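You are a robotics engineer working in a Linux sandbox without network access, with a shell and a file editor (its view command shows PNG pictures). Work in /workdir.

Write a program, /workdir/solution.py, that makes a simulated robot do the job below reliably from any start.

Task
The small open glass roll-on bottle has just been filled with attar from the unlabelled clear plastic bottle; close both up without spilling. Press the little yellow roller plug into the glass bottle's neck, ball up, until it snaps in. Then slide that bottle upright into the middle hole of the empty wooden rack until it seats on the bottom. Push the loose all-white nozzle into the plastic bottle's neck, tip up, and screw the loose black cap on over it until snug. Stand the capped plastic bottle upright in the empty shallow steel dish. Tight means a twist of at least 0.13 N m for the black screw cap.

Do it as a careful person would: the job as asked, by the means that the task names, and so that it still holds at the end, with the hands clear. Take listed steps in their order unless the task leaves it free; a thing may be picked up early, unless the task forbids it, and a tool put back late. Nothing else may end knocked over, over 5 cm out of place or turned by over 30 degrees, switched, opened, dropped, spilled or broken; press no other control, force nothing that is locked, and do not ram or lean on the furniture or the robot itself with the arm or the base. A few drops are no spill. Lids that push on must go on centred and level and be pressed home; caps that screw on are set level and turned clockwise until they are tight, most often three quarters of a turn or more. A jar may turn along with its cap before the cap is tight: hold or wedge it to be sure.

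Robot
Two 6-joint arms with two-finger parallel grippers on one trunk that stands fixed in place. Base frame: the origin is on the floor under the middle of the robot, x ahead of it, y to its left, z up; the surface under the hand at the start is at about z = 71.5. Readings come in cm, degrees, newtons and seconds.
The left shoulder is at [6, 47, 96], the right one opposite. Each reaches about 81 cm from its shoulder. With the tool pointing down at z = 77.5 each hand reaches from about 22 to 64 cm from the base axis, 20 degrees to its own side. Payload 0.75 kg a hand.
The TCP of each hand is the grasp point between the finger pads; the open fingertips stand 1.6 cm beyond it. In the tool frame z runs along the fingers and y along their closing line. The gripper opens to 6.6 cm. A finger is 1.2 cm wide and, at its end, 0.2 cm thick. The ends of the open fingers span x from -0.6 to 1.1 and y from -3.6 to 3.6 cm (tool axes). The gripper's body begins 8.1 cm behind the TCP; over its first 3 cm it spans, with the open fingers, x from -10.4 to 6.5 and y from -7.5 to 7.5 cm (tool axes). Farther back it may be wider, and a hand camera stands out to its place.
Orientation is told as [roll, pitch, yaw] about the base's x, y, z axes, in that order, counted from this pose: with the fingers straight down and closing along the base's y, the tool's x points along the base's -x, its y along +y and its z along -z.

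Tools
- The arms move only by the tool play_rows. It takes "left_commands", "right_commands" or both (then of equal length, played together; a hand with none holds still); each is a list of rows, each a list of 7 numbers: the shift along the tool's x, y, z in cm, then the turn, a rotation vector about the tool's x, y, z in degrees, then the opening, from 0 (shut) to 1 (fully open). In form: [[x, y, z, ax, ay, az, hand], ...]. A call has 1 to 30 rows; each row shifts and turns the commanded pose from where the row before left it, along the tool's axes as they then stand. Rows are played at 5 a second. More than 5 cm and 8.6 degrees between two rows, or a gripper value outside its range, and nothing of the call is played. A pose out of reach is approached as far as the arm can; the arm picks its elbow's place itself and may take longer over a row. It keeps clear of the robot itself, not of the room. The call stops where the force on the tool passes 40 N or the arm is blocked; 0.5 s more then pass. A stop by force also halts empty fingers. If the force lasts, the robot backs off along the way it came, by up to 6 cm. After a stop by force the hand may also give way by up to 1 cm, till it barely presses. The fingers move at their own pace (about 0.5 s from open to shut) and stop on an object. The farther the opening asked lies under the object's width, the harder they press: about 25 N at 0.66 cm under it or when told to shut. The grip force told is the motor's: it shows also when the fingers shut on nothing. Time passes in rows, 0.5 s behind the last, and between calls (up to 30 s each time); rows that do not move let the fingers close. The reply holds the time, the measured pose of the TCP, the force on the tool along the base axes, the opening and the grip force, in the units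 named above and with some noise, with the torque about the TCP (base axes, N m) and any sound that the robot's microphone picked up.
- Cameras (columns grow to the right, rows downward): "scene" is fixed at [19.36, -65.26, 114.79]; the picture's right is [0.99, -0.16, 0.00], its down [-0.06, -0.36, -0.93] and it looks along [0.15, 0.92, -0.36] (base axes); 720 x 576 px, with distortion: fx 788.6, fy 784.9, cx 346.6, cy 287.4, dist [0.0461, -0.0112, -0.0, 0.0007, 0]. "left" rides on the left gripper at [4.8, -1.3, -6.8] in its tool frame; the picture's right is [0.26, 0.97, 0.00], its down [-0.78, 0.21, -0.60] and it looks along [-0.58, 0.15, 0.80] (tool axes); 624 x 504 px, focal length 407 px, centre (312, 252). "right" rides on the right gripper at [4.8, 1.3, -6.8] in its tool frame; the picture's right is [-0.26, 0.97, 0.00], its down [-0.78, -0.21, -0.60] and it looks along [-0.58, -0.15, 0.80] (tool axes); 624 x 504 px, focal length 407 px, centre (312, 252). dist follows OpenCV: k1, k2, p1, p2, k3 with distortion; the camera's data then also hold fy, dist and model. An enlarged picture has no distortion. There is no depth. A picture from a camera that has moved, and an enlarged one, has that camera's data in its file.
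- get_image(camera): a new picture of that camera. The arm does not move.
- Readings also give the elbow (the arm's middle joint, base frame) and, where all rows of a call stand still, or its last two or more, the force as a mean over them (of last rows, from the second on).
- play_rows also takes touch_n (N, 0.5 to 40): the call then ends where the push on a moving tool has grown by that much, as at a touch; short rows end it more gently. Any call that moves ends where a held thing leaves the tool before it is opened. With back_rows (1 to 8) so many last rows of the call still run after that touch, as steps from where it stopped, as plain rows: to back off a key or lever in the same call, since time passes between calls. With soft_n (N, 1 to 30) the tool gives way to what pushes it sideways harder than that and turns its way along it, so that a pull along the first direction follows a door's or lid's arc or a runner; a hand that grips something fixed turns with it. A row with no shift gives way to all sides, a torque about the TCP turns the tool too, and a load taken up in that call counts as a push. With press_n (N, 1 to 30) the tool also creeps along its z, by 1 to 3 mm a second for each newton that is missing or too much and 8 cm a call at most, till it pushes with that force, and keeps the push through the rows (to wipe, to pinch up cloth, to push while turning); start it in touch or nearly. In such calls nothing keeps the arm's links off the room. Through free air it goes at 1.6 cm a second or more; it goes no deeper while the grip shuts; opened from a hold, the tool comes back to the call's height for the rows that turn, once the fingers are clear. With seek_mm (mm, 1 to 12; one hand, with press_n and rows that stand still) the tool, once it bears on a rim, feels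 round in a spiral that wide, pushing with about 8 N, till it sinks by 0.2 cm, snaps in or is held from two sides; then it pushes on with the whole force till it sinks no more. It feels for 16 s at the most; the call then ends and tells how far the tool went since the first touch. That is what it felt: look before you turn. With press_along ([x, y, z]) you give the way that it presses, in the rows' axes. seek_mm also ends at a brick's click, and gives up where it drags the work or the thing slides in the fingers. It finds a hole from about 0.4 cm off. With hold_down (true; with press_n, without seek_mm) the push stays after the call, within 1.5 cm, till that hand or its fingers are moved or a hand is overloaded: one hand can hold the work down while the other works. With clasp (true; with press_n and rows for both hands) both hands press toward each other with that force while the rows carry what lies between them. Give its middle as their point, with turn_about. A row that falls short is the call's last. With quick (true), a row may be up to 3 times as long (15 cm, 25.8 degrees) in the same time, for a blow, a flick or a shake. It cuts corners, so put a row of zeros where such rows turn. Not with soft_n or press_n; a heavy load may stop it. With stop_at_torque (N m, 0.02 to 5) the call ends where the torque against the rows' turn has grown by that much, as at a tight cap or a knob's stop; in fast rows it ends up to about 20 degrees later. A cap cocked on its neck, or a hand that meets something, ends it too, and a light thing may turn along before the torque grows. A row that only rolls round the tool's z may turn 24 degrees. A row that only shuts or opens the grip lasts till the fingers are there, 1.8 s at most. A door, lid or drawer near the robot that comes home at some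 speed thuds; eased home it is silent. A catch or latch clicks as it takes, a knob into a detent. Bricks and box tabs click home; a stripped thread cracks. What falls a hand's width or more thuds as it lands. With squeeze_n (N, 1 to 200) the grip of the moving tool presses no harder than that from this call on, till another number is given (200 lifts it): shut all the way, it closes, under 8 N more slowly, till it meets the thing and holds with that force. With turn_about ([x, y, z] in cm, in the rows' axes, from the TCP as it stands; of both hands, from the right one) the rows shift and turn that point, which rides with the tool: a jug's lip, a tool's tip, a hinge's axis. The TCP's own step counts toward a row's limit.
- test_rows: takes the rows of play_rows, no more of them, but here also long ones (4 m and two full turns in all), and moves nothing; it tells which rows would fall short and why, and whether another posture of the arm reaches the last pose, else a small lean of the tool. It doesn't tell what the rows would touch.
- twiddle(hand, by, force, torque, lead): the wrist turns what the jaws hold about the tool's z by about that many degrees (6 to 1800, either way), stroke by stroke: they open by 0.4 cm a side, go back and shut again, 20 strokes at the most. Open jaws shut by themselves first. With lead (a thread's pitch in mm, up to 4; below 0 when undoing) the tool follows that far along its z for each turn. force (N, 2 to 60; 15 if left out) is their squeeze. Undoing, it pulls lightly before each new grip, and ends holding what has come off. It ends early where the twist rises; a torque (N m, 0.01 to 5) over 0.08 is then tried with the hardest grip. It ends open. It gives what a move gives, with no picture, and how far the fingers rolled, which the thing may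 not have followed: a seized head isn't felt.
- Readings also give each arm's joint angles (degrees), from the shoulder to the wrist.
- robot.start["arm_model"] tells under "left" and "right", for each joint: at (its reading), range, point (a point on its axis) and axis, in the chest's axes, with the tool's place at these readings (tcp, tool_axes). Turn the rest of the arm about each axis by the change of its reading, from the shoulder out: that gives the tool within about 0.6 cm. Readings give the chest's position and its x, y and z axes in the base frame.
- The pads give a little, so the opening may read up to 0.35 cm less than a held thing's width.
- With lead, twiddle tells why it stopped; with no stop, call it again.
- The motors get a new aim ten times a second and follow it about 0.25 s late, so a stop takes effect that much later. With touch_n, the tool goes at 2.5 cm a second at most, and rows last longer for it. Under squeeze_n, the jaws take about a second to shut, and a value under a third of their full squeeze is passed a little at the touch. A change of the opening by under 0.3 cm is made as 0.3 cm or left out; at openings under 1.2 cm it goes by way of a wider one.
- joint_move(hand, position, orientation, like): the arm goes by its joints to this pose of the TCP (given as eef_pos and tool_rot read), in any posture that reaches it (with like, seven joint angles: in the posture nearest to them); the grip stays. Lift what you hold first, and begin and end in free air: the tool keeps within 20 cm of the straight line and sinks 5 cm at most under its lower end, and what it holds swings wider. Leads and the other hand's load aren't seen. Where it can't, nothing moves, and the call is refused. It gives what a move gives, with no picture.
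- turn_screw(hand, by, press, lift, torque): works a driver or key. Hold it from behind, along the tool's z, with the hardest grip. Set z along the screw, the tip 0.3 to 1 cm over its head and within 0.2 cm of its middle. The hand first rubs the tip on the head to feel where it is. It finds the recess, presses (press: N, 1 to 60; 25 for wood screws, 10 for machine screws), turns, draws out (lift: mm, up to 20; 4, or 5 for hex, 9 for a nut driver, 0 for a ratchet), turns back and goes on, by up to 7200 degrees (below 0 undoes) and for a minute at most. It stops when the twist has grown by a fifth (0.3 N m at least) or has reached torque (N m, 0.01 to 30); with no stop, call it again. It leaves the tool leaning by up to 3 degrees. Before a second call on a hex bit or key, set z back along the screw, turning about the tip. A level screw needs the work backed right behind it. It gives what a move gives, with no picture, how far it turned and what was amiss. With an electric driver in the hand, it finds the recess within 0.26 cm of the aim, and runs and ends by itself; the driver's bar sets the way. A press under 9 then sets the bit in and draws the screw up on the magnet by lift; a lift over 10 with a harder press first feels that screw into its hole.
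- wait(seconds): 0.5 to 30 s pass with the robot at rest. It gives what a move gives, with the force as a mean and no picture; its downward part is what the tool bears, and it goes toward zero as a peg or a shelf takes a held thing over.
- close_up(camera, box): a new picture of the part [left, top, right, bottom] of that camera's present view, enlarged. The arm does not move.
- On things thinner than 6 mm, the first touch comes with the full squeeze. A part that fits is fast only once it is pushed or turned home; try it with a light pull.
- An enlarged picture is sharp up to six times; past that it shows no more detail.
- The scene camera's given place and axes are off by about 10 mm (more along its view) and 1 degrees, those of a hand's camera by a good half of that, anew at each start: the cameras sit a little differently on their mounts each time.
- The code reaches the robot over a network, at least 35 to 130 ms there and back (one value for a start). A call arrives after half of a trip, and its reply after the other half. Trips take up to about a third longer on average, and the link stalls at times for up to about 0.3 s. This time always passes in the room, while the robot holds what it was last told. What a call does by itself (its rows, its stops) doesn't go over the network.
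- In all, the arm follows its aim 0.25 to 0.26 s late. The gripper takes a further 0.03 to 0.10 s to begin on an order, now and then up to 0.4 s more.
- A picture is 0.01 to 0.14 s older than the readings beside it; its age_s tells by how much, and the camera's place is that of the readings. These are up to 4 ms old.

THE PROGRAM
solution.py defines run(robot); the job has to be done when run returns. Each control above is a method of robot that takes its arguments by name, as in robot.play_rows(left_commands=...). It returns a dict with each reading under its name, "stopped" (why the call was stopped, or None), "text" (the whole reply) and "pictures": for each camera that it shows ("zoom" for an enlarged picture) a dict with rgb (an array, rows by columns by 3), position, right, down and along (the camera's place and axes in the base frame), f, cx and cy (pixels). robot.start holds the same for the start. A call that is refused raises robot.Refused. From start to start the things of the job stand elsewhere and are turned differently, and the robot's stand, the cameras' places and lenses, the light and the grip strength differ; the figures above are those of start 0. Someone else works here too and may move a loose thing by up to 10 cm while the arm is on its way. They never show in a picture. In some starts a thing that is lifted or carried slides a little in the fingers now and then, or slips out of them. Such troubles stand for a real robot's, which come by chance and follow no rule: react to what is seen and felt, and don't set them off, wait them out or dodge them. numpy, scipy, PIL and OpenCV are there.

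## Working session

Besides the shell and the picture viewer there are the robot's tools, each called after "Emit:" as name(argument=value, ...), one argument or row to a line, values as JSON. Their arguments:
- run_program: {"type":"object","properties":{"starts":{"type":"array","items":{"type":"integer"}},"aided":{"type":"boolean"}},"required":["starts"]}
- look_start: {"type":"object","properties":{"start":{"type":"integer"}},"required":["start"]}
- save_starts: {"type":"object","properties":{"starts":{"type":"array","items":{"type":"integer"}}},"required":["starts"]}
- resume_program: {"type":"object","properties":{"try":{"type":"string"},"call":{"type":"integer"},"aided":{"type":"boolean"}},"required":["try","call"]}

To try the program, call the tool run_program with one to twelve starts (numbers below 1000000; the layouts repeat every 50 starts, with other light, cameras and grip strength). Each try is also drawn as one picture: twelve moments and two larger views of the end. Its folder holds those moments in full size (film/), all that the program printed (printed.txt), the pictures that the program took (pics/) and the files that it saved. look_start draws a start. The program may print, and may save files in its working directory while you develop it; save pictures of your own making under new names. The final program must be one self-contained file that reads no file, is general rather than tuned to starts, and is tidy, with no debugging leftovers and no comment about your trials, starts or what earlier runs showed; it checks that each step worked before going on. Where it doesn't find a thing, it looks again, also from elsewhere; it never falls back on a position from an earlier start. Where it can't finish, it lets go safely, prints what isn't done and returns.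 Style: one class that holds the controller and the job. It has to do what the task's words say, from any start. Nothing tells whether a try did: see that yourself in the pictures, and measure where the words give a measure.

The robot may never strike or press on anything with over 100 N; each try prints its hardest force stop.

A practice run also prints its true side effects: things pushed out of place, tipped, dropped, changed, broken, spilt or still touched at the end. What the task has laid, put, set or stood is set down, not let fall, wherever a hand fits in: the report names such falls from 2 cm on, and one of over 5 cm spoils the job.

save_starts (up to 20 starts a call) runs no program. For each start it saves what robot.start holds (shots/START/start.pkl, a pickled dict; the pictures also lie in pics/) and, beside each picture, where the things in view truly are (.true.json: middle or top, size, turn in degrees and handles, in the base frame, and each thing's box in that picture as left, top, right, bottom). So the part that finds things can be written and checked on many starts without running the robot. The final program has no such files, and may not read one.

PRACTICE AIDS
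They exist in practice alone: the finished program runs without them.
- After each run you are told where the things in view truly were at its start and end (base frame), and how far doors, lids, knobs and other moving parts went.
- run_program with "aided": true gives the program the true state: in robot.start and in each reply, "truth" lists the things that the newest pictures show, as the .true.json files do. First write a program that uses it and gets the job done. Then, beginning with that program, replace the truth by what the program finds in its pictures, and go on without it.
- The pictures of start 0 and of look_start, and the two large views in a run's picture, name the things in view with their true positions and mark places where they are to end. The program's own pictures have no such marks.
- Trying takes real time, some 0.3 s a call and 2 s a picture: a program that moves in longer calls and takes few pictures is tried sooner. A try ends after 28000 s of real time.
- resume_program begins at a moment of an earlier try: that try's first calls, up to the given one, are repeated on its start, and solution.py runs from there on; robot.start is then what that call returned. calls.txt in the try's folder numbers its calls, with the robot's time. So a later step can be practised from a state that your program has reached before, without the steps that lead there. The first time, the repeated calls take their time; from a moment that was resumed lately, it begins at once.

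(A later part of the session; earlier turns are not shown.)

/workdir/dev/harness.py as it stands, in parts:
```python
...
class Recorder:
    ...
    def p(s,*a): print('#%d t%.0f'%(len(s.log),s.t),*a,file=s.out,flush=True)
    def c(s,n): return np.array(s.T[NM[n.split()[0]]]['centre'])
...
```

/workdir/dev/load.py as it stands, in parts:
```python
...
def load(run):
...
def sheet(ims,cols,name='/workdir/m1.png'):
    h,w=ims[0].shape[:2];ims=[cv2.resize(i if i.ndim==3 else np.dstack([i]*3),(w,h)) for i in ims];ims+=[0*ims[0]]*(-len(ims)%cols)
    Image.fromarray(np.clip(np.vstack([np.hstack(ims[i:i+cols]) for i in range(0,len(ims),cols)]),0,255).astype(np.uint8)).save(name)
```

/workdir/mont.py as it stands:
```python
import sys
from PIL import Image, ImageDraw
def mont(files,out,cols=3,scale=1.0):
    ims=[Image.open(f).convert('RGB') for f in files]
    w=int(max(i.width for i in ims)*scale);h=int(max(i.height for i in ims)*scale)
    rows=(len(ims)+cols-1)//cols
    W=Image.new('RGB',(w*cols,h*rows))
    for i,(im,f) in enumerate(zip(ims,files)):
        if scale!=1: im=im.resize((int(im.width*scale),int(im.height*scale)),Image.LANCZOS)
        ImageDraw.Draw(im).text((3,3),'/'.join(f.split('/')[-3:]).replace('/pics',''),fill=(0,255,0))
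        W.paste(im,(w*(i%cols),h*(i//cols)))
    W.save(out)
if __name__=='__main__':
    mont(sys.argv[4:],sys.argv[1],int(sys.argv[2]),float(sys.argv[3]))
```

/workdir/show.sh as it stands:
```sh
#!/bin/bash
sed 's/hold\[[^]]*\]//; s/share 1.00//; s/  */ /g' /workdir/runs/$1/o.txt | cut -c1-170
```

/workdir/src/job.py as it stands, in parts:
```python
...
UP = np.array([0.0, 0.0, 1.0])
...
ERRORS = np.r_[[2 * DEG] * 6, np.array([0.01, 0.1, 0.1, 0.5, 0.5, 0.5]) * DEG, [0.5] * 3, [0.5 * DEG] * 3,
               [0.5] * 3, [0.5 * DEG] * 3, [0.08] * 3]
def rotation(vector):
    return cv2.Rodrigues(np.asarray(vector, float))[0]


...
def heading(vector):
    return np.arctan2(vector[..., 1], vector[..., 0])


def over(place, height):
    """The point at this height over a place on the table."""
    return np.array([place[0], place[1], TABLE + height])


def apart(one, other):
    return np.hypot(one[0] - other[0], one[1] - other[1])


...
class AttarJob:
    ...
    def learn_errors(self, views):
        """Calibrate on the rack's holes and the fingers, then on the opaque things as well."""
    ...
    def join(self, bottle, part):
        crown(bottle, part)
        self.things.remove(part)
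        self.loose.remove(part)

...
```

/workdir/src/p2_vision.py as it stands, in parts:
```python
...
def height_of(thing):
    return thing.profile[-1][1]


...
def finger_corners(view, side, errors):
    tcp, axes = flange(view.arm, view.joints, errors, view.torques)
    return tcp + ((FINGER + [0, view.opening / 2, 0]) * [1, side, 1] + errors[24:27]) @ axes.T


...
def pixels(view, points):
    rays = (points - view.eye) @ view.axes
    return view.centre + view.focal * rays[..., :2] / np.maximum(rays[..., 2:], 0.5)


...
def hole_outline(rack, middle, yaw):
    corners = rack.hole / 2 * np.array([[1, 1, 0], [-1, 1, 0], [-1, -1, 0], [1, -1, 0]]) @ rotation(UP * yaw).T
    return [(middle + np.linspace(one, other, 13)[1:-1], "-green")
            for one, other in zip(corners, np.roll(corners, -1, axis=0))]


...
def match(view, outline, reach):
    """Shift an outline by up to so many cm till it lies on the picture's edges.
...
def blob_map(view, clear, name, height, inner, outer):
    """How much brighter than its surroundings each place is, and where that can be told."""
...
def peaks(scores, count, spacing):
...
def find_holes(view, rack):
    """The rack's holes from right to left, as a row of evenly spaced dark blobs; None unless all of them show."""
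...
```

```bash
cd /workdir && ./show.sh 037_start203 | head -16; ./show.sh 037_start204 | head -14;  ./show.sh 037_start205 | grep -E "TROUBLE|SLID|MOVED|measure3d|take" | head -24; python3 mont.py m1.png 3 0.8 runs/037_start200/v251.jpg runs/037_start200/v245.jpg runs/037_start200/v097.jpg runs/037_start200/v135.jpg runs/037_start200/v182.jpg runs/037_start200/v209.jpg
```

```text
#0 t0 clear_hands
#0 t0 survey
#78 t100 calibrate 0.11 [16, 32] [0.05 0.1 0.01] [ 0.01 -0.1 -0.01] max sigma [2.9, 2.3]
#78 t100 stock dish [-0.93 -0.72] plug [-0.64 -0.58] nozz [-0.57 -0.49] cap [-1.02 -0.52]
#78 t100 calibrate 0.13 [55, 61] [ 0.07 0.09 -0. ] [ 0.04 -0.12 0.01] max sigma [3.0, 2.7]
#78 t100 calibrate 0.14 [54, 61] [ 0.07 0.09 -0. ] [ 0.04 -0.11 0.01] max sigma [3.0, 2.7]
#78 t100 stock dish [-0.55 -0.38] plug [-0.34 -0.29] nozz [-0.26 -0.21] cap [-0.66 -0.22] plas [-0.44 -0.14] glas [-0.58 -0.15]
#78 t100 unload
#78 t100 plug_glass
#78 t100 pick left glass bottle yaw-54/lean30
#83 t113 measure glass bottle [ 28.47 -11.83 71.5 ] moved [-0.06 0.02 0. ] fit 0.69 glas[29.1, -11.7, 74.8]/0
#86 t116 measure glass bottle [ 28.48 -11.84 71.5 ] moved [ 0.02 -0.01 0. ] fit 0.46 glas[29.1, -11.7, 74.8]/0
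#88 t118 /settle True [ 28.42 -11.79 76.26] w3.71 F[-3.2, 9.0, 3.7] Mz-0.08
#98 t127 /settle True [ 28.49 -11.77 75.46] w3.71 F[4.5, -11.1, -8.4] Mz0.04
#100 t128 measure glass bottle [ 28.13 -11.62 71.5 ] moved [-0.35 0.21 0. ] fit 0.20 glas[29.1, -11.7, 74.8]/0
#100 t128 TROUBLE plug_glass the glass bottle isn't where it was measure:798 < measure:1228 < pick:890 < bring:953 < plug_glass:1051
#0 t0 clear_hands
#0 t0 survey
#78 t104 calibrate 0.05 [17, 27] [ 0.01 0.02 -0.01] [ 0.08 -0.05 0.01] max sigma [1.5, 1.6]
#78 t104 stock dish [-0.18 0.13] plug [-0.35 0.12] nozz [-0.39 0.11] cap [-0.14 0.07]
#78 t104 calibrate 0.13 [49, 56] [-0.06 0.06 -0.01] [ 0.09 -0.06 -0. ] max sigma [1.5, 1.6]
#78 t104 calibrate 0.13 [49, 57] [-0.06 0.06 -0.02] [ 0.08 -0.06 -0.01] max sigma [1.6, 1.6]
#78 t104 stock dish [0.03 0.42] plug [-0.21 0.35] nozz [-0.25 0.3 ] cap [0.11 0.27] plas [-0.02 0.32] glas [0.02 0.21]
#78 t104 unload
#78 t104 plug_glass
#78 t104 pick right glass bottle yaw12/lean0
#85 t123 measure glass bottle [ 29.39 -10.7 71.5 ] moved [-0.04 -0.01 0. ] fit 0.65 glas[29.4, -10.9, 74.8]/0
#88 t126 measure glass bottle [ 29.37 -10.71 71.5 ] moved [-0.02 -0.01 0. ] fit 0.69 share 0.69 glas[29.4, -10.9, 74.8]/0
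#91 t129 /settle True [ 29.36 -10.76 76.21] w3.69 F[-0.3, 0.0, 2.4] Mz0.00
#95 t132 /settle True [ 29.38 -10.68 75.46] w3.69 F[-4.3, -7.7, 0.7] Mz-0.01
#97 t129 TROUBLE plug_glass the plug wasn't gripped properly take:902 < pick:891 < press_in:992 < plug_glass:1052
#200 t262 /take [38.48 10.65 71.5 ] plug[38.1, 11.0, 72.3]/0 w0.87 F[3.8, -4.2, 1.0] Mz0.01
#204 t268 measure3d plug [35.97 3.66 80.62] moved [-0.04 -0.04 0.15] fit 0.75 share 0.79 plug[35.7, 4.0, 81.5]/0
#240 t303 /take [34.94 5.77 71.5 ] glas[34.7, 5.9, 74.8]/0 w1.71 F[6.8, -8.7, -0.3] Mz0.03
#245 t311 measure3d glass bottle [50.03 9.09 75.86] moved [-0.26 0.04 0.15] fit 0.90 glas[49.6, 9.6, 79.2]/0
#283 t348 /take [ 41. -16.11 71.5 ] plas[41.1, -15.8, 76.1]/1 w2.04 F[5.3, 4.4, 0.5] Mz0.01
#288 t355 measure3d plastic bottle [31.22 0.11 72.4 ] moved [-0.21 -0.08 0.17] fit 0.87 plas[31.0, 0.2, 77.2]/1
#313 t383 /take [33.38 14.77 71.5 ] nozz[33.0, 15.0, 72.6]/0 w0.45 F[-2.1, 2.3, 0.0] Mz0.02
#317 t390 measure3d nozzle [31.95 -2.03 82.66] moved [-0.15 -0.09 0.28] fit 0.70 share 0.45 nozz[31.8, -1.8, 83.8]/1
#338 t414 measure3d nozzle [31.94 -1.85 83.23] moved [-0.09 -0.04 0.19] fit 0.71 share 0.45 nozz[31.8, -1.6, 84.3]/1
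#387 t465 /take [ 33.05 -11.27 71.5 ] cap[33.0, -11.1, 72.8]/0 w2.41 F[-0.2, -2.0, -0.1] Mz0.11
#391 t473 measure3d cap [29.07 -0.51 84.3 ] moved [ 0.31 -0.07 -0.22] fit 0.25 share 0.85 cap[28.9, -0.4, 85.4]/1
#391 t473 TROUBLE screw_cap the cap isn't where it was measure:798 < measure:1228 < check_hold:922 < haul:935 < enter:960 < screw_cap:1088
#479 t593 /take [ 27.85 -42. 71.5 ] cap[28.2, -41.8, 72.8]/0 w2.41 F[-7.2, -0.8, 4.7] Mz0.11
#483 t603 measure3d cap [29.02 -0.84 83.77] moved [ 0.24 -0.09 -0.33] fit 0.23 share 0.83 cap[28.8, -0.8, 84.7]/1
#483 t603 TROUBLE screw_cap the cap isn't where it was measure:798 < measure:1228 < check_hold:922 < haul:935 < enter:960 < screw_cap:1088
#584 t734 /take [ 27.96 -42. 71.5 ] cap[28.4, -41.7, 72.8]/0 w2.41 F[6.1, 1.4, -2.1] Mz-0.05
#588 t744 measure3d cap [29.45 -0.84 83.92] moved [ 0.47 -0.17 -0.8 ] fit 0.29 share 0.80 cap[28.9, -0.9, 84.5]/1
#588 t744 TROUBLE screw_cap the cap isn't where it was measure:798 < measure:1228 < check_hold:922 < haul:935 < enter:960 < screw_cap:1088
#677 t866 /take [ 27.99 -41.98 71.5 ] cap[28.3, -41.7, 72.8]/0 w2.41 F[-3.7, -0.4, 4.7] Mz0.06
#681 t876 measure3d cap [28.96 -0.91 83.53] moved [ 0.11 -0.08 -0.12] fit 0.25 share 0.82 cap[28.8, -0.8, 84.7]/1
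#681 t876 TROUBLE screw_cap the cap isn't where it was measure:798 < measure:1228 < check_hold:922 < haul:935 < enter:960 < screw_cap:1088
#770 t996 /take [ 28.07 -42. 71.5 ] cap[28.4, -41.8, 72.8]/0 w2.41 F[-6.4, 0.0, 2.1] Mz0.04
#774 t1006 measure3d cap [28.84 -0.85 83.44] moved [ 0.12 -0.11 -0.15] fit 0.25 share 0.85 cap[28.7, -0.8, 84.6]/1
```

View /workdir/m1.png

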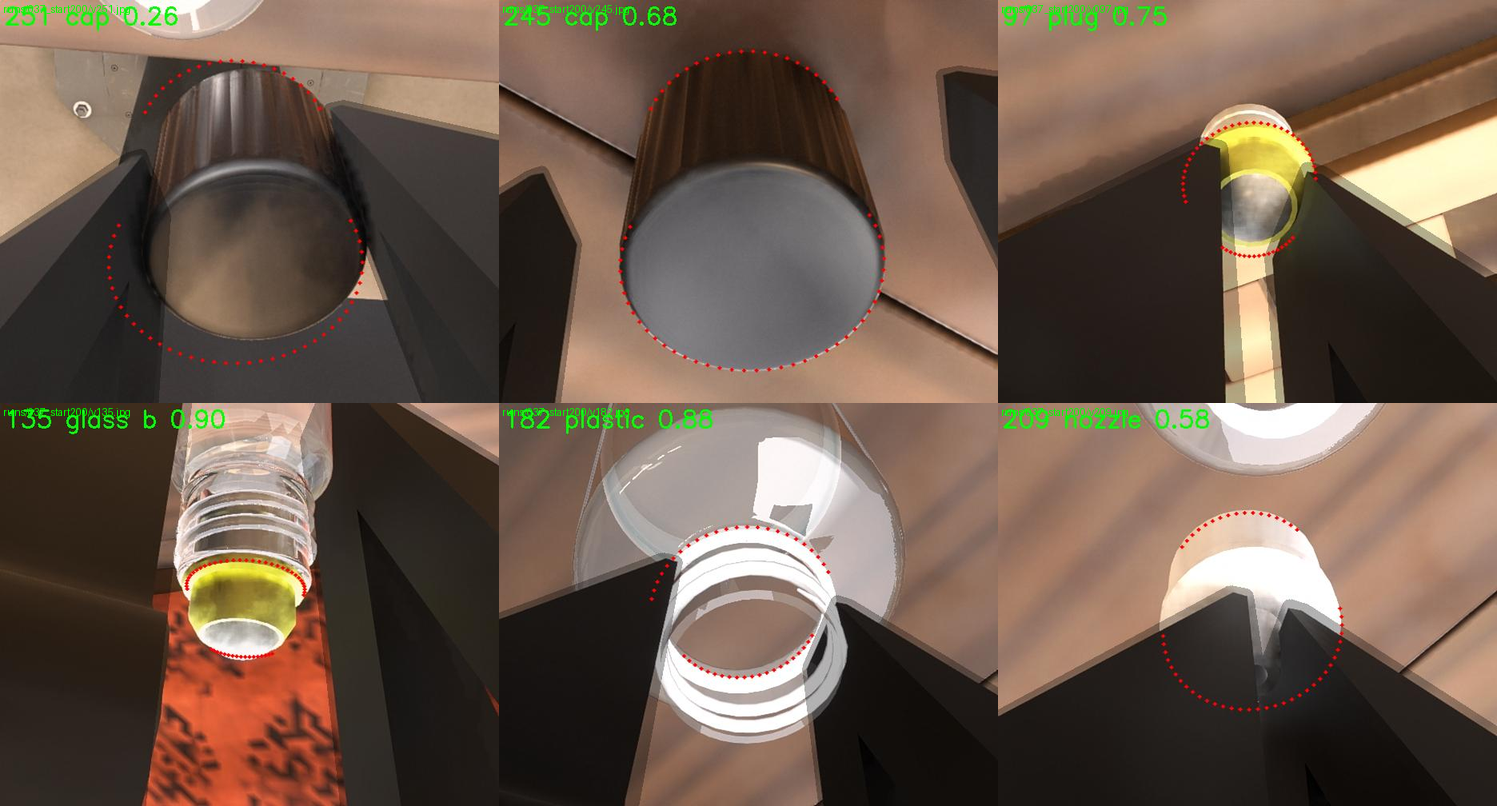

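```bash
cd /workdir && python3 mont.py m1.png 3 0.8 runs/037_start203/v083.jpg runs/037_start203/v086.jpg runs/037_start203/v100.jpg runs/037_start204/v085.jpg runs/037_start204/v088.jpg runs/037_start204/v097.jpg; ./show.sh 037_start204 | sed -n 15,17p; ./show.sh 037_start205 | sed -n 9,22p; ./show.sh 037_start201 | sed -n '/pick left nozzle/,/TROUBLE/p' | head -40
```

```text
#97 t134 measure glass bottle [ 29.37 -10.71 71.5 ] moved [0. 0. 0.] fit 0.00 share 0.00 glas[29.4, -10.9, 74.8]/0
#97 t134 TROUBLE plug_glass the glass bottle isn't where it was measure:798 < measure:1228 < pick:890 < bring:953 < plug_glass:1051
#97 t134 clear_hands
#78 t99 plug_glass
#78 t99 pick left plug yaw-93/lean0
#83 t115 measure plug [39.56 10.48 71.5 ] moved [0.24 0.76 0. ] fit 0.79 plug[38.0, 11.0, 72.3]/0
#86 t118 measure plug [39.24 10.47 71.5 ] moved [-0.32 -0.01 0. ] fit 0.76 plug[38.0, 11.0, 72.3]/0
#88 t120 /settle True [39.2 10.39 73.36] w2.91 F[-0.1, 0.3, 5.4] Mz-0.01
#90 t122 /settle True [39.29 10.48 72.59] w2.91 F[1.7, -0.9, 2.3] Mz-0.04
#92 t123 measure plug [39.13 10.47 71.5 ] moved [-0.11 0. 0. ] fit 0.56 plug[38.0, 11.0, 72.3]/0
#95 t126 play let_go [39.16 10.47 71.49] plug[38.0, 11.0, 72.3]/0 w0.00 F[6.2, -6.4, -1.7] Mz-0.01
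#97 t129 /release [39.05 10.67 74.32] w2.91 F[8.1, -7.4, -9.5] Mz-0.04
#97 t129 TROUBLE plug_glass the plug wasn't gripped properly take:902 < pick:891 < press_in:992 < plug_glass:1052
#97 t129 clear_hands
#98 t132 survey
#176 t234 calibrate 0.06 [16, 27] [0.02 0.03 0.01] [ 0.07 -0.01 -0.01] max sigma [1.4, 1.5]
#176 t234 stock dish [ 0.33 -0.25] plug [ 0.51 -0.29] nozz [ 0.53 -0.23] cap [ 0.28 -0.12]
#200 t224 pick left nozzle yaw-49/lean0
#208 t235 measure nozzle [38.18 10.19 71.5 ] moved [-0.01 0.05 0. ] fit 0.68 nozz[38.0, 10.0, 72.6]/0
#211 t238 measure nozzle [38.1 10.21 71.5 ] moved [-0.08 0.02 0. ] fit 0.72 nozz[38.0, 10.0, 72.6]/0
#212 t239 /settle True [38.06 10.21 73.89] w2.46 F[-3.3, 3.3, 5.4] Mz-0.03
#219 t245 /settle True [38.1 10.15 73.1 ] w2.46 F[3.2, -3.8, -5.8] Mz-0.04
#221 t246 measure nozzle [38.13 10.2 71.5 ] moved [ 0.03 -0.01 0. ] fit 0.71 nozz[38.0, 10.0, 72.6]/0
#223 t248 /take [38.05 10.13 71.5 ] nozz[37.9, 9.9, 72.6]/0 w0.48 F[3.7, -5.3, -0.5] Mz-0.02
#223 t248 enter left plastic bottle yaw-64/lean0 0.30
#223 t248 haul left [29.98 -2.91 71.5 ] yaw-64/lean0 11.65
#227 t254 measure3d nozzle [30.13 -2.96 82.89] moved [-0.05 0.01 0.13] fit 0.65 share 0.37 nozz[29.8, -3.0, 84.1]/1
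#229 t256 measure plastic bottle [29.01 -0.95 71.5 ] moved [-0.02 -0.02 0. ] fit 0.85 plas[28.7, -1.0, 76.1]/0
#232 t258 measure plastic bottle [29.01 -0.94 71.5 ] moved [0. 0.01 0. ] fit 0.87 plas[28.7, -1.0, 76.1]/0
#234 t260 /settle True [29.01 -0.93 81.03] nozz[28.7, -1.0, 82.2]/0 w0.48 F[11.0, -23.2, -3.1] Mz-0.00
#235 t263 play twist_in [28.97 -0.84 80.59] nozz[28.7, -1.0, 81.7]/2 w0.48 F[-2.7, 4.6, 2.6] Mz-0.03
#236 t266 play twist_in [28.94 -0.89 80.57] nozz[28.6, -1.0, 81.7]/4 w0.48 F[-0.3, 1.6, 6.0] Mz-0.04
#237 t269 !!SLID nozzle -0.31 [28.87 -0.85 80.38] nozz[28.5, -0.8, 81.5]/17 w0.48 F[-5.4, 12.1, 1.6] Mz-0.01
#237 t269 play twist_in [28.87 -0.85 80.38] nozz[28.5, -0.8, 81.5]/17 w0.48 F[-5.4, 12.1, 1.6] Mz-0.01
#238 t272 play twist_in [28.9 -0.9 80.25] nozz[28.5, -0.8, 81.4]/16 w0.48 F[-6.0, 12.7, 3.2] Mz-0.06
#239 t273 play press_in [28.89 -0.91 80.25] nozz[28.5, -0.8, 81.4]/16 w0.48 F[-3.7, 9.7, 8.2] Mz0.08
#240 t274 play press_in [28.91 -0.91 80.24] nozz[28.5, -0.8, 81.4]/16 w0.48 F[0.1, 1.1, 17.6] Mz0.02
#241 t275 play press_in [28.91 -0.91 80.24] nozz[28.5, -0.8, 81.4]/16 w0.48 F[2.3, -5.2, 21.4] Mz0.09
#242 t276 play press_in [28.9 -0.91 80.24] nozz[28.5, -0.8, 81.4]/16 w0.48 F[-0.9, 4.3, 22.3] Mz0.01
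#243 t278 play press_in [28.9 -0.88 80.18] nozz[28.5, -0.8, 81.4]/16 w0.49 F[4.1, -10.0, 29.8] Mz0.10
#244 t279 play press_in [28.9 -0.86 80.09] nozz[28.5, -0.8, 81.3]/15 w0.50 F[-4.8, 10.9, 27.1] Mz0.04
#245 t280 play let_go [28.86 -0.85 80.08] nozz[28.5, -0.8, 81.3]/15 w0.50 F[-1.8, 3.4, -3.8] Mz-0.04
#246 t281 !!SLID nozzle -0.23 [28.84 -0.83 80.11] nozz[28.4, -0.7, 80.8]/0 w2.51 F[-2.0, 4.8, -4.4] Mz-0.01
#247 t282 /release [28.92 -0.91 83.79] w2.51 F[0.8, -0.6, -7.9] Mz0.07
#247 t282 TROUBLE fit_nozzle the nozzle didn't snap in press_in:1001 < fit_nozzle:1080
```

View /workdir/m1.png

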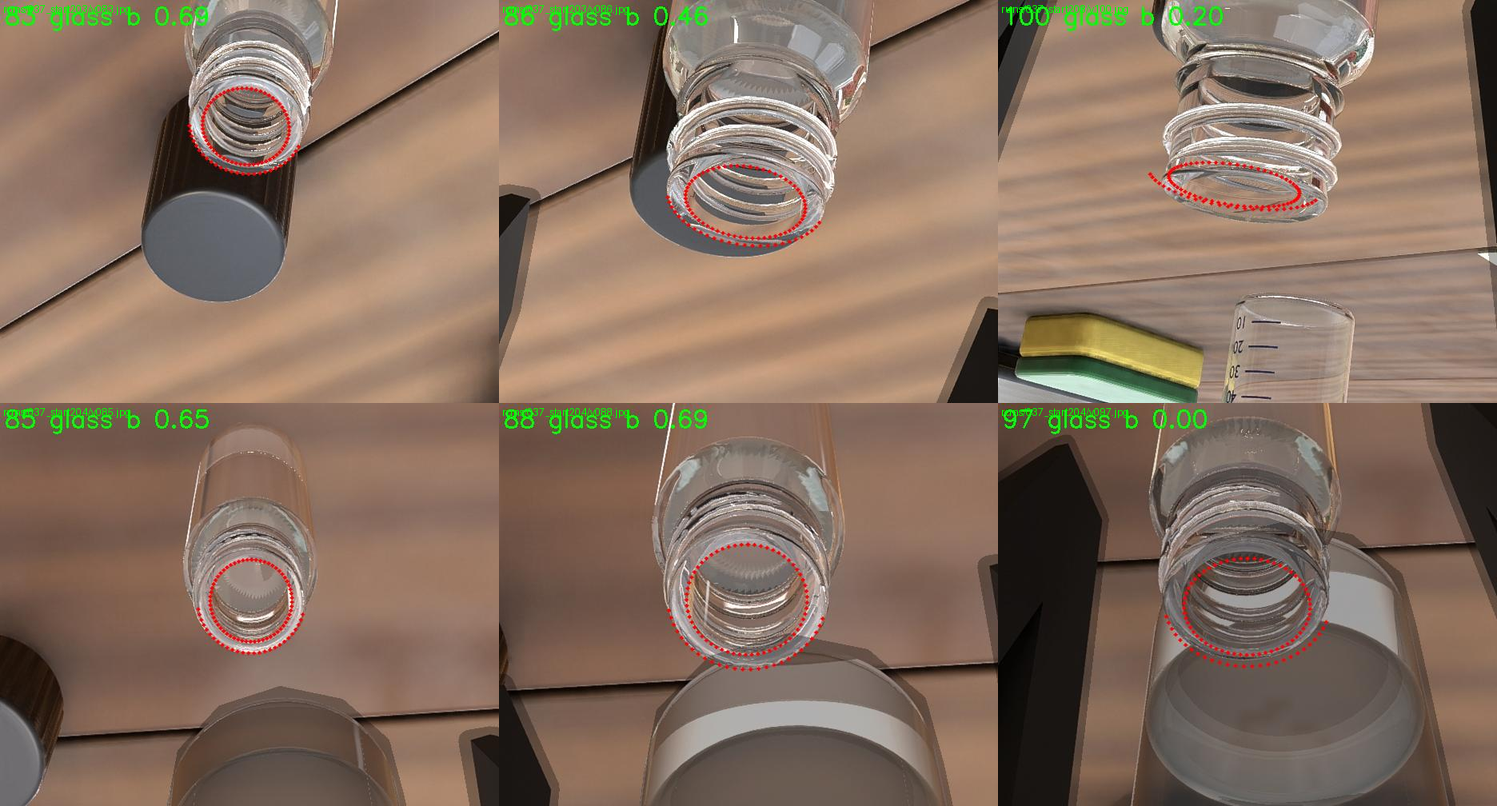

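```bash
cd /workdir && ./show.sh 037_start205 | sed -n 1,8p;./show.sh 037_start205 | sed -n 22,32p; python3 mont.py m1.png 3 0.8 runs/037_start205/v083.jpg runs/037_start205/v086.jpg runs/037_start205/v092.jpg; for r in 200 201 203 204 205 208; do ./show.sh 037_start$r | grep calibrate | head -3 | tail -1; done
```

```text
#0 t0 clear_hands
#0 t0 survey
#78 t99 calibrate 0.18 [22, 27] [ 0.01 0.02 -0. ] [ 0.32 -0.05 -0. ] max sigma [2.6, 4.0]
#78 t99 stock dish [ 0.98 -2.3 ] plug [ 1.47 -2.08] nozz [ 1.57 -2. ] cap [ 0.75 -1.99]
#78 t99 calibrate 0.22 [51, 48] [0.01 0.03 0. ] [ 0.3 0.02 -0.07] max sigma [2.1, 3.7]
#78 t99 calibrate 0.12 [51, 38] [0. 0.03 0.01] [ 0.27 0.09 -0.06] max sigma [1.6, 3.4]
#78 t99 stock dish [ 0.89 -1.47] plug [ 1.32 -1.28] nozz [ 1.43 -1.2 ] cap [ 0.75 -1.17] plas [ 0.57 -0.6 ] glas [ 1.15 -1.19]
#78 t99 unload
#176 t234 stock dish [ 0.33 -0.25] plug [ 0.51 -0.29] nozz [ 0.53 -0.23] cap [ 0.28 -0.12]
#176 t234 calibrate 0.10 [48, 55] [0.03 0.03 0.01] [ 0.09 -0.02 -0.01] max sigma [1.2, 1.1]
#176 t234 calibrate 0.09 [49, 55] [0.03 0.03 0.01] [ 0.09 -0.01 -0.01] max sigma [1.3, 1.1]
#176 t234 stock dish [ 0.1 -0.41] plug [ 0.32 -0.32] nozz [ 0.34 -0.27] cap [ 0.04 -0.26] plas [-0.12 0.07] glas [ 0.21 -0.25]
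#176 t234 unload
#176 t234 plug_glass
#176 t234 pick left plug yaw-93/lean0
#181 t246 measure plug [38.28 10.68 71.5 ] moved [-0.03 0. 0. ] fit 0.75 plug[38.0, 11.0, 72.3]/0
#184 t249 measure plug [38.34 10.66 71.5 ] moved [ 0.05 -0.03 0. ] fit 0.86 plug[38.0, 11.0, 72.3]/0
#185 t250 /settle True [38.37 10.65 73.46] w2.91 F[-4.5, 3.2, 5.4] Mz0.08
#196 t259 /settle True [38.4 10.65 72.53] w2.91 F[-4.5, 4.5, 2.7] Mz0.01
#78 t99 calibrate 0.10 [48, 56] [-0.01 -0.06 -0.05] [ 0.01 0.05 -0.03] max sigma [2.3, 1.5]
#78 t98 calibrate 0.09 [51, 54] [-0.01 -0.05 -0.02] [0.03 0.04 0.05] max sigma [1.1, 2.3]
#78 t100 calibrate 0.14 [54, 61] [ 0.07 0.09 -0. ] [ 0.04 -0.11 0.01] max sigma [3.0, 2.7]
#78 t104 calibrate 0.13 [49, 57] [-0.06 0.06 -0.02] [ 0.08 -0.06 -0.01] max sigma [1.6, 1.6]
#78 t99 calibrate 0.12 [51, 38] [0. 0.03 0.01] [ 0.27 0.09 -0.06] max sigma [1.6, 3.4]
#78 t96 calibrate 0.26 [47, 42] [ 0.04 0.03 -0.02] [ 0.28 -0.25 -0.13] max sigma [1.3, 4.6]
```

View /workdir/m1.png

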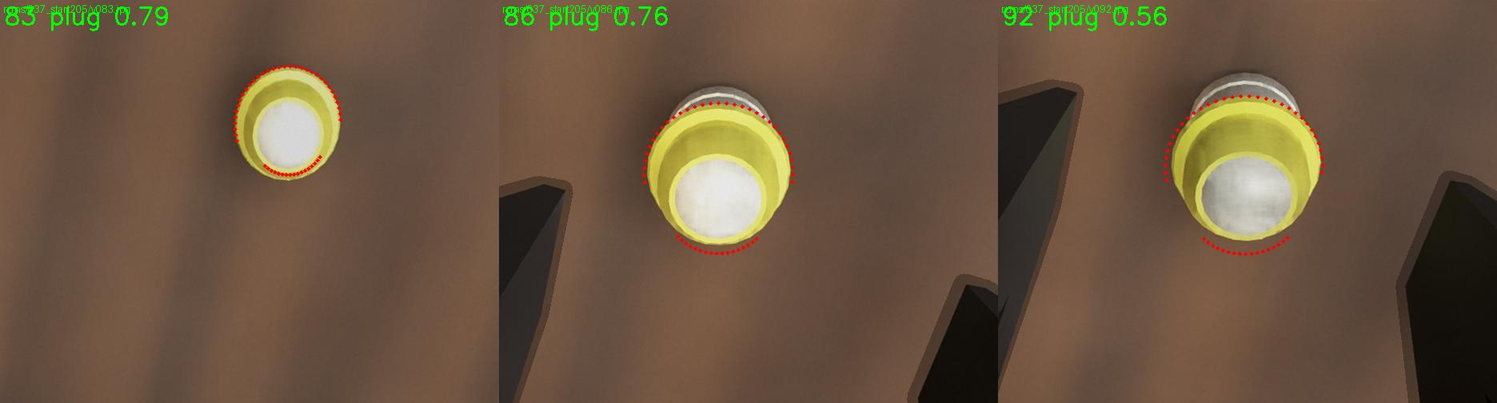

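```bash
cd /workdir/dev && cat > t14.py <<'E'
from load import *
def first(run):
    R,job,V=load(run);V=[v for v in V if v.kind=='get_image' and v.call<=82][:18]
    m=find_holes(V[0],job.rack);job.rack.foot,job.rack.yaw=over(m[2],0),heading(m[-1]-m[0]);return R,job,V
if __name__=='__main__':
  for run in sys.argv[1:]:
    R,job,V=first('/workdir/runs/'+run);cal0=J.calibrate
    def cal(arms,views,things):
        m=cal0(arms,views,things);fr={t.name:(t.foot,rotation(UP*t.yaw)) for t in things};print('cal',m,arms[1].errors/ERRORS)
        for i,v in enumerate(views):
            if v.arm.name=='left' and v.sightings: print('  ',i,' '.join('%s:%.1f'%(n[:2],np.linalg.norm(pixels(v,finger_corners(v,o[1],v.arm.errors)[1] if n=='finger' else fr[n][0]+fr[n][1]@o)-p)) for n,o,p in v.sightings))
        return m
    J.calibrate=cal
    for i,v in enumerate(V):
        m=find_holes(v,job.rack);print(i,v.arm.name,None if m is None else (m[0,:2],m[-1,:2]))
    job.learn_errors(V);J.calibrate=cal0
    sheet([v.rgb for v in V[9:]],3)
E
python3 t14.py 037_start205
```

```text
0 right (array([49.,  5.]), array([49. , 19.2]))
1 right (array([48. ,  4.6]), array([47.8, 18.4]))
2 right None
3 right None
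4 right None
5 right (array([48.,  4.]), array([47.8, 17.6]))
6 right (array([48.4,  5.6]), array([47.8, 19.4]))
7 right None
8 right None
9 left (array([48.4,  6.2]), array([48.8, 20.4]))
10 left (array([47.4,  2.8]), array([48.4, 15.6]))
11 left (array([48.,  6.]), array([48.8, 20.4]))
12 left None
13 left (array([46.8,  6.6]), array([47.8, 20. ]))
14 left None
15 left None
16 left (array([48.4,  6.2]), array([49.4, 20.6]))
17 left None
cal 0.17511506254328424 [ 0.45  1.77 -0.9  -0.07 -3.23 -0.23  0.   -1.86 -0.32  1.83  0.59  0.   -0.26  2.6  -0.55  1.74  0.5  -0.11  0.68  0.06 -0.    3.68  0.39  3.01  3.99 -0.58 -0.01]
   9 ra:10.6 ra:9.9 ra:8.4 ra:6.3 ra:3.9 fi:0.3 fi:0.6
   10 ra:4.4 ra:0.9 ra:4.7 ra:9.8 ra:17.0
   11 ra:3.2 ra:1.7 ra:1.6 ra:4.0 ra:7.0
   13 ra:0.8 ra:0.1 ra:0.9 ra:1.7 ra:2.3
   16 ra:1.4 ra:0.8 ra:2.2 ra:4.3 ra:6.5
cal 0.21799236151564827 [ 0.6   2.98 -2.49 -0.46 -1.11  0.25  0.   -3.25 -2.69  3.41 -0.83 -0.01 -0.26  2.05  1.81  2.4   3.09 -0.15  0.43 -0.2  -0.14  1.81  1.45  1.98  3.7   0.22 -0.85]
   9 ra:13.8 ra:13.6 ra:13.4 ra:13.2 ra:13.4 pl:13.5 fi:0.2 fi:0.4
   10 ra:5.1 ra:9.9 ra:15.8 ra:22.5 ra:33.1
   11 ra:1.4 ra:0.9 ra:0.2 ra:0.5 ra:0.9 pl:1.8 no:3.4
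   12 ra:3.6 ra:0.4 ra:0.5 ra:1.2 pl:4.5
   13 ra:1.5 ra:0.6 ra:0.4 ra:1.5 ra:2.6 pl:1.1 no:3.6
   14 ra:26.5 ra:26.9
   15 ra:1.2 ra:0.7 pl:3.1 ca:0.2
   16 ra:1.1 ra:1.0 ra:0.7 ra:0.5 ra:0.6 pl:0.4 no:0.7
   17 ra:22.6 ra:16.7 ra:24.5
cal 0.1192871693097004 [ 0.35  2.13 -2.32 -0.06 -0.65 -0.14  0.   -2.39 -1.01  2.85 -0.78  0.01 -0.2   1.55  1.37  1.33  3.09 -0.09  0.4  -0.11 -0.1   1.51  1.37  1.74  3.4   1.16 -0.72]
   9 fi:0.2 fi:0.4
   10 ra:15.0 ra:15.7 ra:15.7 ra:7.0
   11 ra:0.6 ra:0.6 ra:0.5 ra:0.4 ra:0.4 pl:0.2 no:0.1
   12 ra:1.3 ra:0.1 ra:0.1 ra:0.4 pl:1.1 no:2.6
   13 ra:1.4 ra:0.8 ra:0.2 ra:1.0 ra:1.9 pl:0.5 no:2.9
   15 ra:0.1 ra:0.4 pl:0.2 ca:0.1
   16 ra:0.2 ra:0.0 ra:0.1 ra:0.0 ra:0.1 pl:0.5 no:0.3
   17 ra:17.5
```

View /workdir/m1.png

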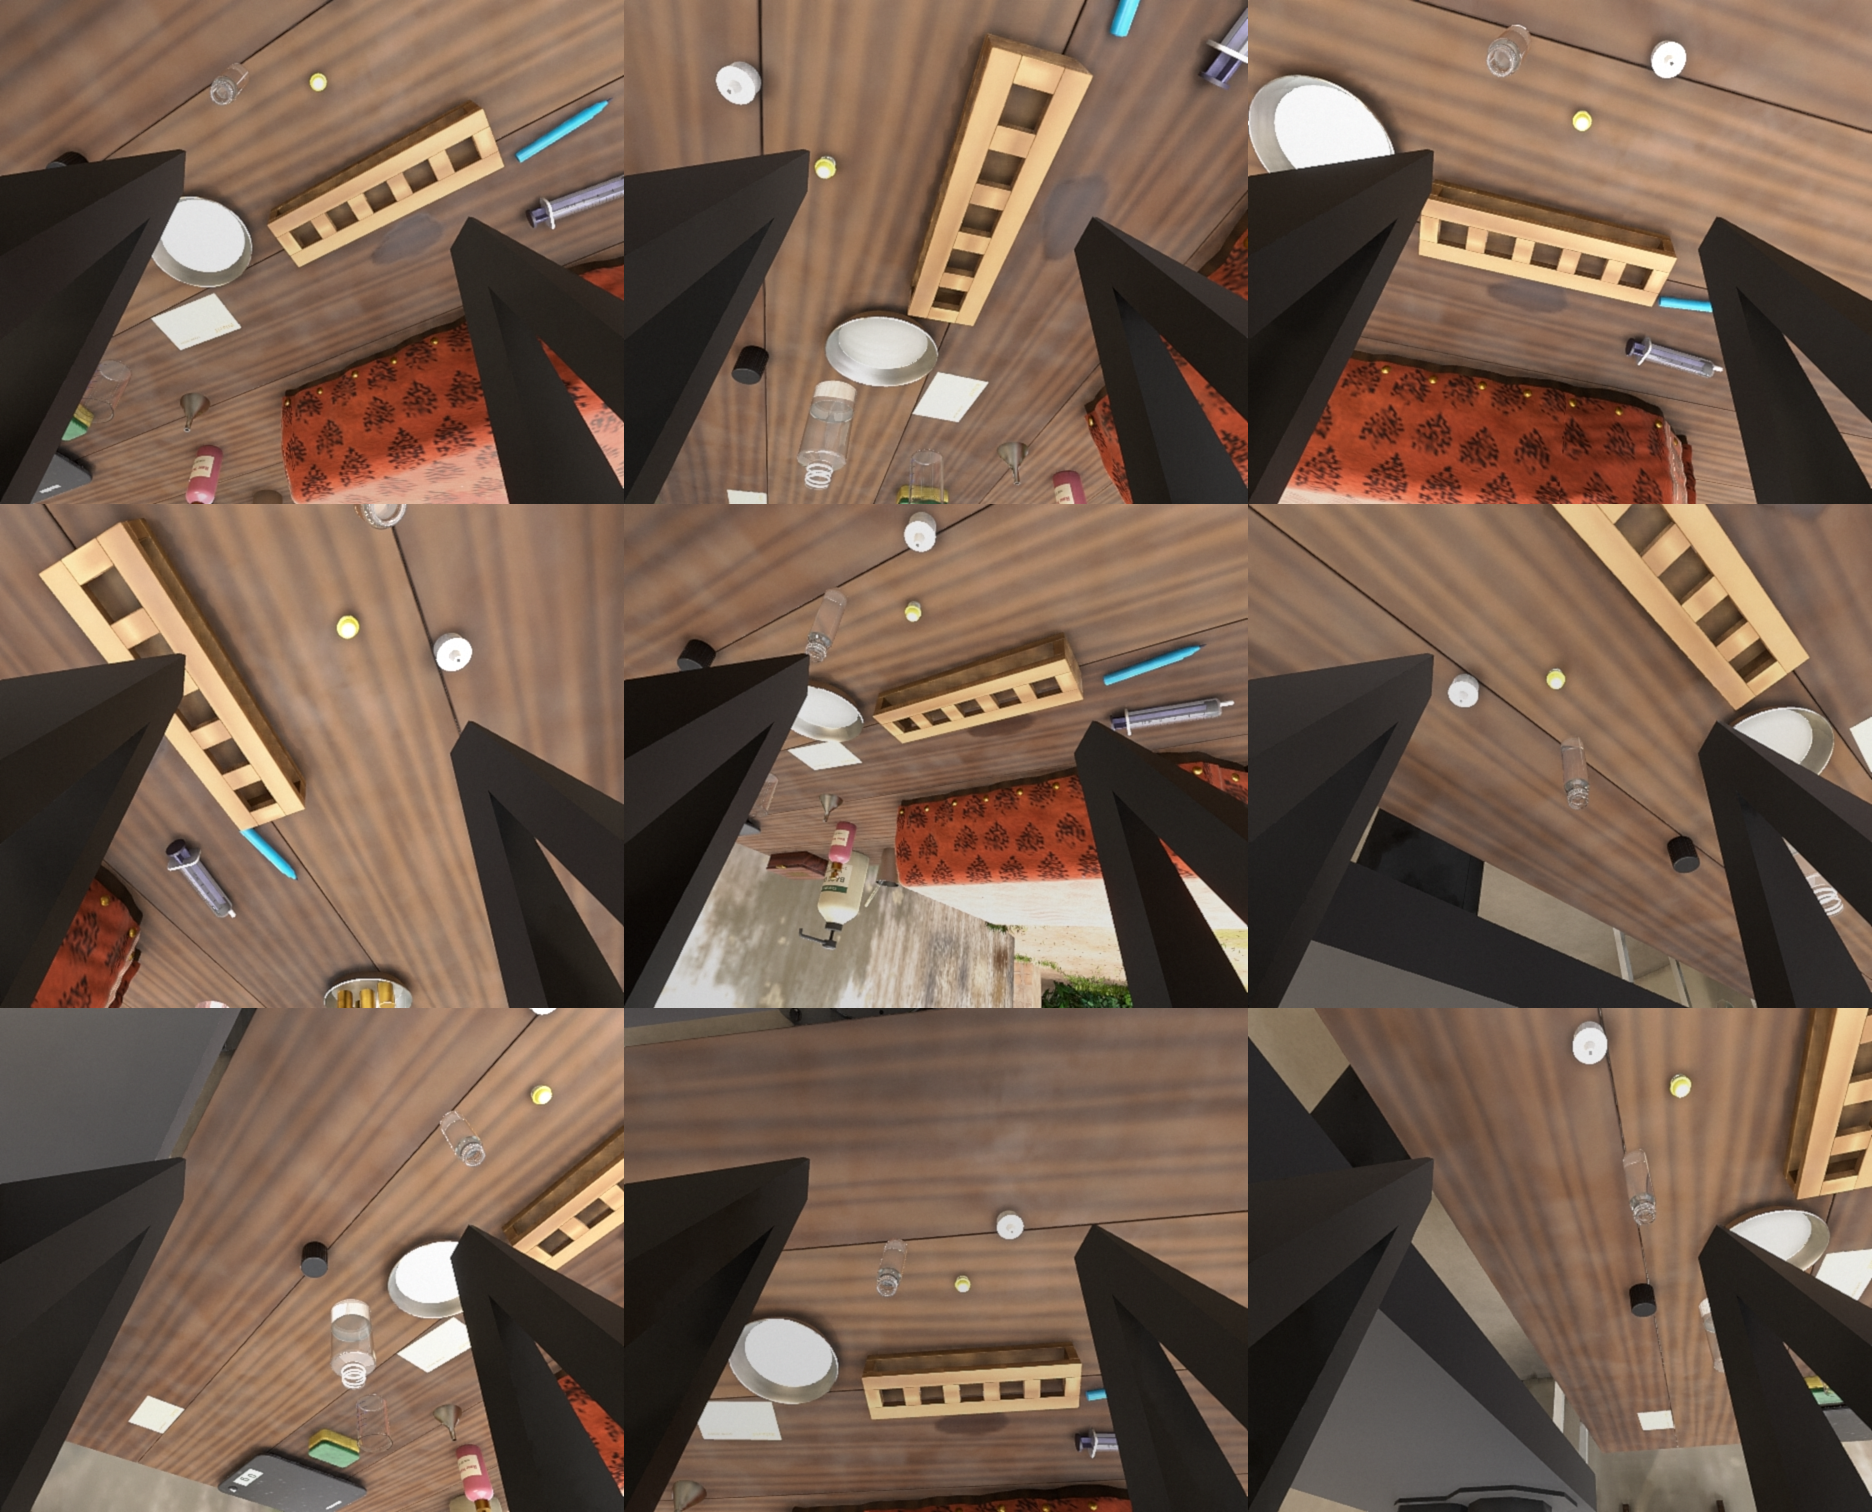

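```bash
cd /workdir/dev && ls ../runs | tr '\n' ' '; cat > t15.py <<'E'
from t14 import *
def cands(view,rack):
    scores = blob_map(view, view.clear, "-green", height_of(rack), 0.4, 1.8)[0]
    P=sorted(((p,s) for p,s in peaks(scores,12,2.0) if s>.15),key=lambda p:p[0][1]);spots=np.array([p for p,s in P]);sc=np.array([s for p,s in P]);out=[]
    for one, other in itertools.combinations(spots, 2):
        gaps = np.linalg.norm(np.linspace(one, other, 5)[:, None] - spots, axis=-1)
        if abs(apart(one, other) / 14.4 - 1) < 0.2 and gaps.min(1).max() < 0.8:
            M=np.array([over(s,3.1) for s in spots[gaps.argmin(1)]])
            F=[match(view,hole_outline(rack,m,heading(M[-1]-M[0])),.5)[1] for m in M]
            out.append((M[2,:2],sc[gaps.argmin(1)],np.array(F),gaps.min(1).max()))
    return out
for run in sorted(glob.glob('/workdir/runs/028_*')+glob.glob('/workdir/runs/037_*')):
    R,job,V=first(run);c=R.c('rack')[:2];lo=[]
    for i,v in enumerate(V):
        C=cands(v,job.rack)
        for m,s,F,g in C:
            if len(C)>1 or np.linalg.norm(m-c)>2.6 or F.min()<.45: print(run[-12:],i,m-c,s,F,'%.2f'%g)
            else: lo.append((s.min(),F.min(),g))
    print(run[-12:],len(lo),np.min(lo,0),np.max(lo,0))
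E
python3 t15.py
```

```text
004_start0 005_start0 005_start2 006_start0 007_start0 008_start0 009_start0 010_start0 011_start0 012_start0 012_start2 013_start0 014_start0 015_start0 015_start2 016_start0 016_start2 017_start0 017_start2 018_start0 018_start2 019_start0 019_start2 020_start2 021_start2 022_start2 023_start2 024_start2 025_start2 026_start2 027_start58 028_start100 028_start104 028_start108 028_start116 028_start128 028_start129 028_start135 028_start139 028_start140 028_start142 028_start145 028_start147 029_start0 029_start2 030_start0 030_start2 030_start33 031_start2 032_start2 033_start2 034_start2 035_start2 036_start2 037_start200 037_start201 037_start203 037_start204 037_start205 037_start208 028_start100 1 [-0.2  0.8] [0.99 0.8  0.75 0.75 0.75] [0.79 0.77 0.78 0.78 0.77] 0.14
028_start100 1 [-0.2  4.2] [0.8  0.75 0.75 0.75 0.21] [0.76 0.76 0.75 0.75 0.31] 0.36
028_start100 4 [-2.   2.4] [1.   0.81 0.83 0.88 0.94] [0.75 0.74 0.73 0.75 0.74] 0.20
028_start100 7 [-2.4  2. ] [0.73 0.78 0.81 0.77 0.88] [0.76 0.75 0.76 0.77 0.78] 0.25
028_start100 10 [-0.2  0.2] [0.91 0.88 0.81 0.85 1.13] [0.85 0.84 0.84 0.83 0.85] 0.21
028_start100 10 [-0.  4.] [0.88 0.81 0.85 1.13 0.16] [0.83 0.83 0.83 0.85 0.43] 0.75
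028_start100 5 [0.69 0.74 0.11] [0.8  0.82 0.42]
028_start104 4 [ 2.  -2.4] [0.89 0.62 0.61 0.71 0.76] [0.83 0.79 0.81 0.81 0.81] 0.36
028_start104 15 [ 2. -2.] [0.83 0.9  0.89 0.96 1.33] [0.86 0.85 0.85 0.85 0.86] 0.18
028_start104 6 [0.65 0.78 0.11] [0.9  0.85 0.22]Traceback (most recent call last):
  File "/workdir/dev/t15.py", line 13, in <module>
    R,job,V=first(run);c=R.c('rack')[:2];lo=[]
            ~~~~~^^^^^
  File "/workdir/dev/t14.py", line 4, in first
    m=find_holes(V[0],job.rack);job.rack.foot,job.rack.yaw=over(m[2],0),heading(m[-1]-m[0]);return R,job,V
                                                                ~^^^
TypeError: 'NoneType' object is not subscriptable
```

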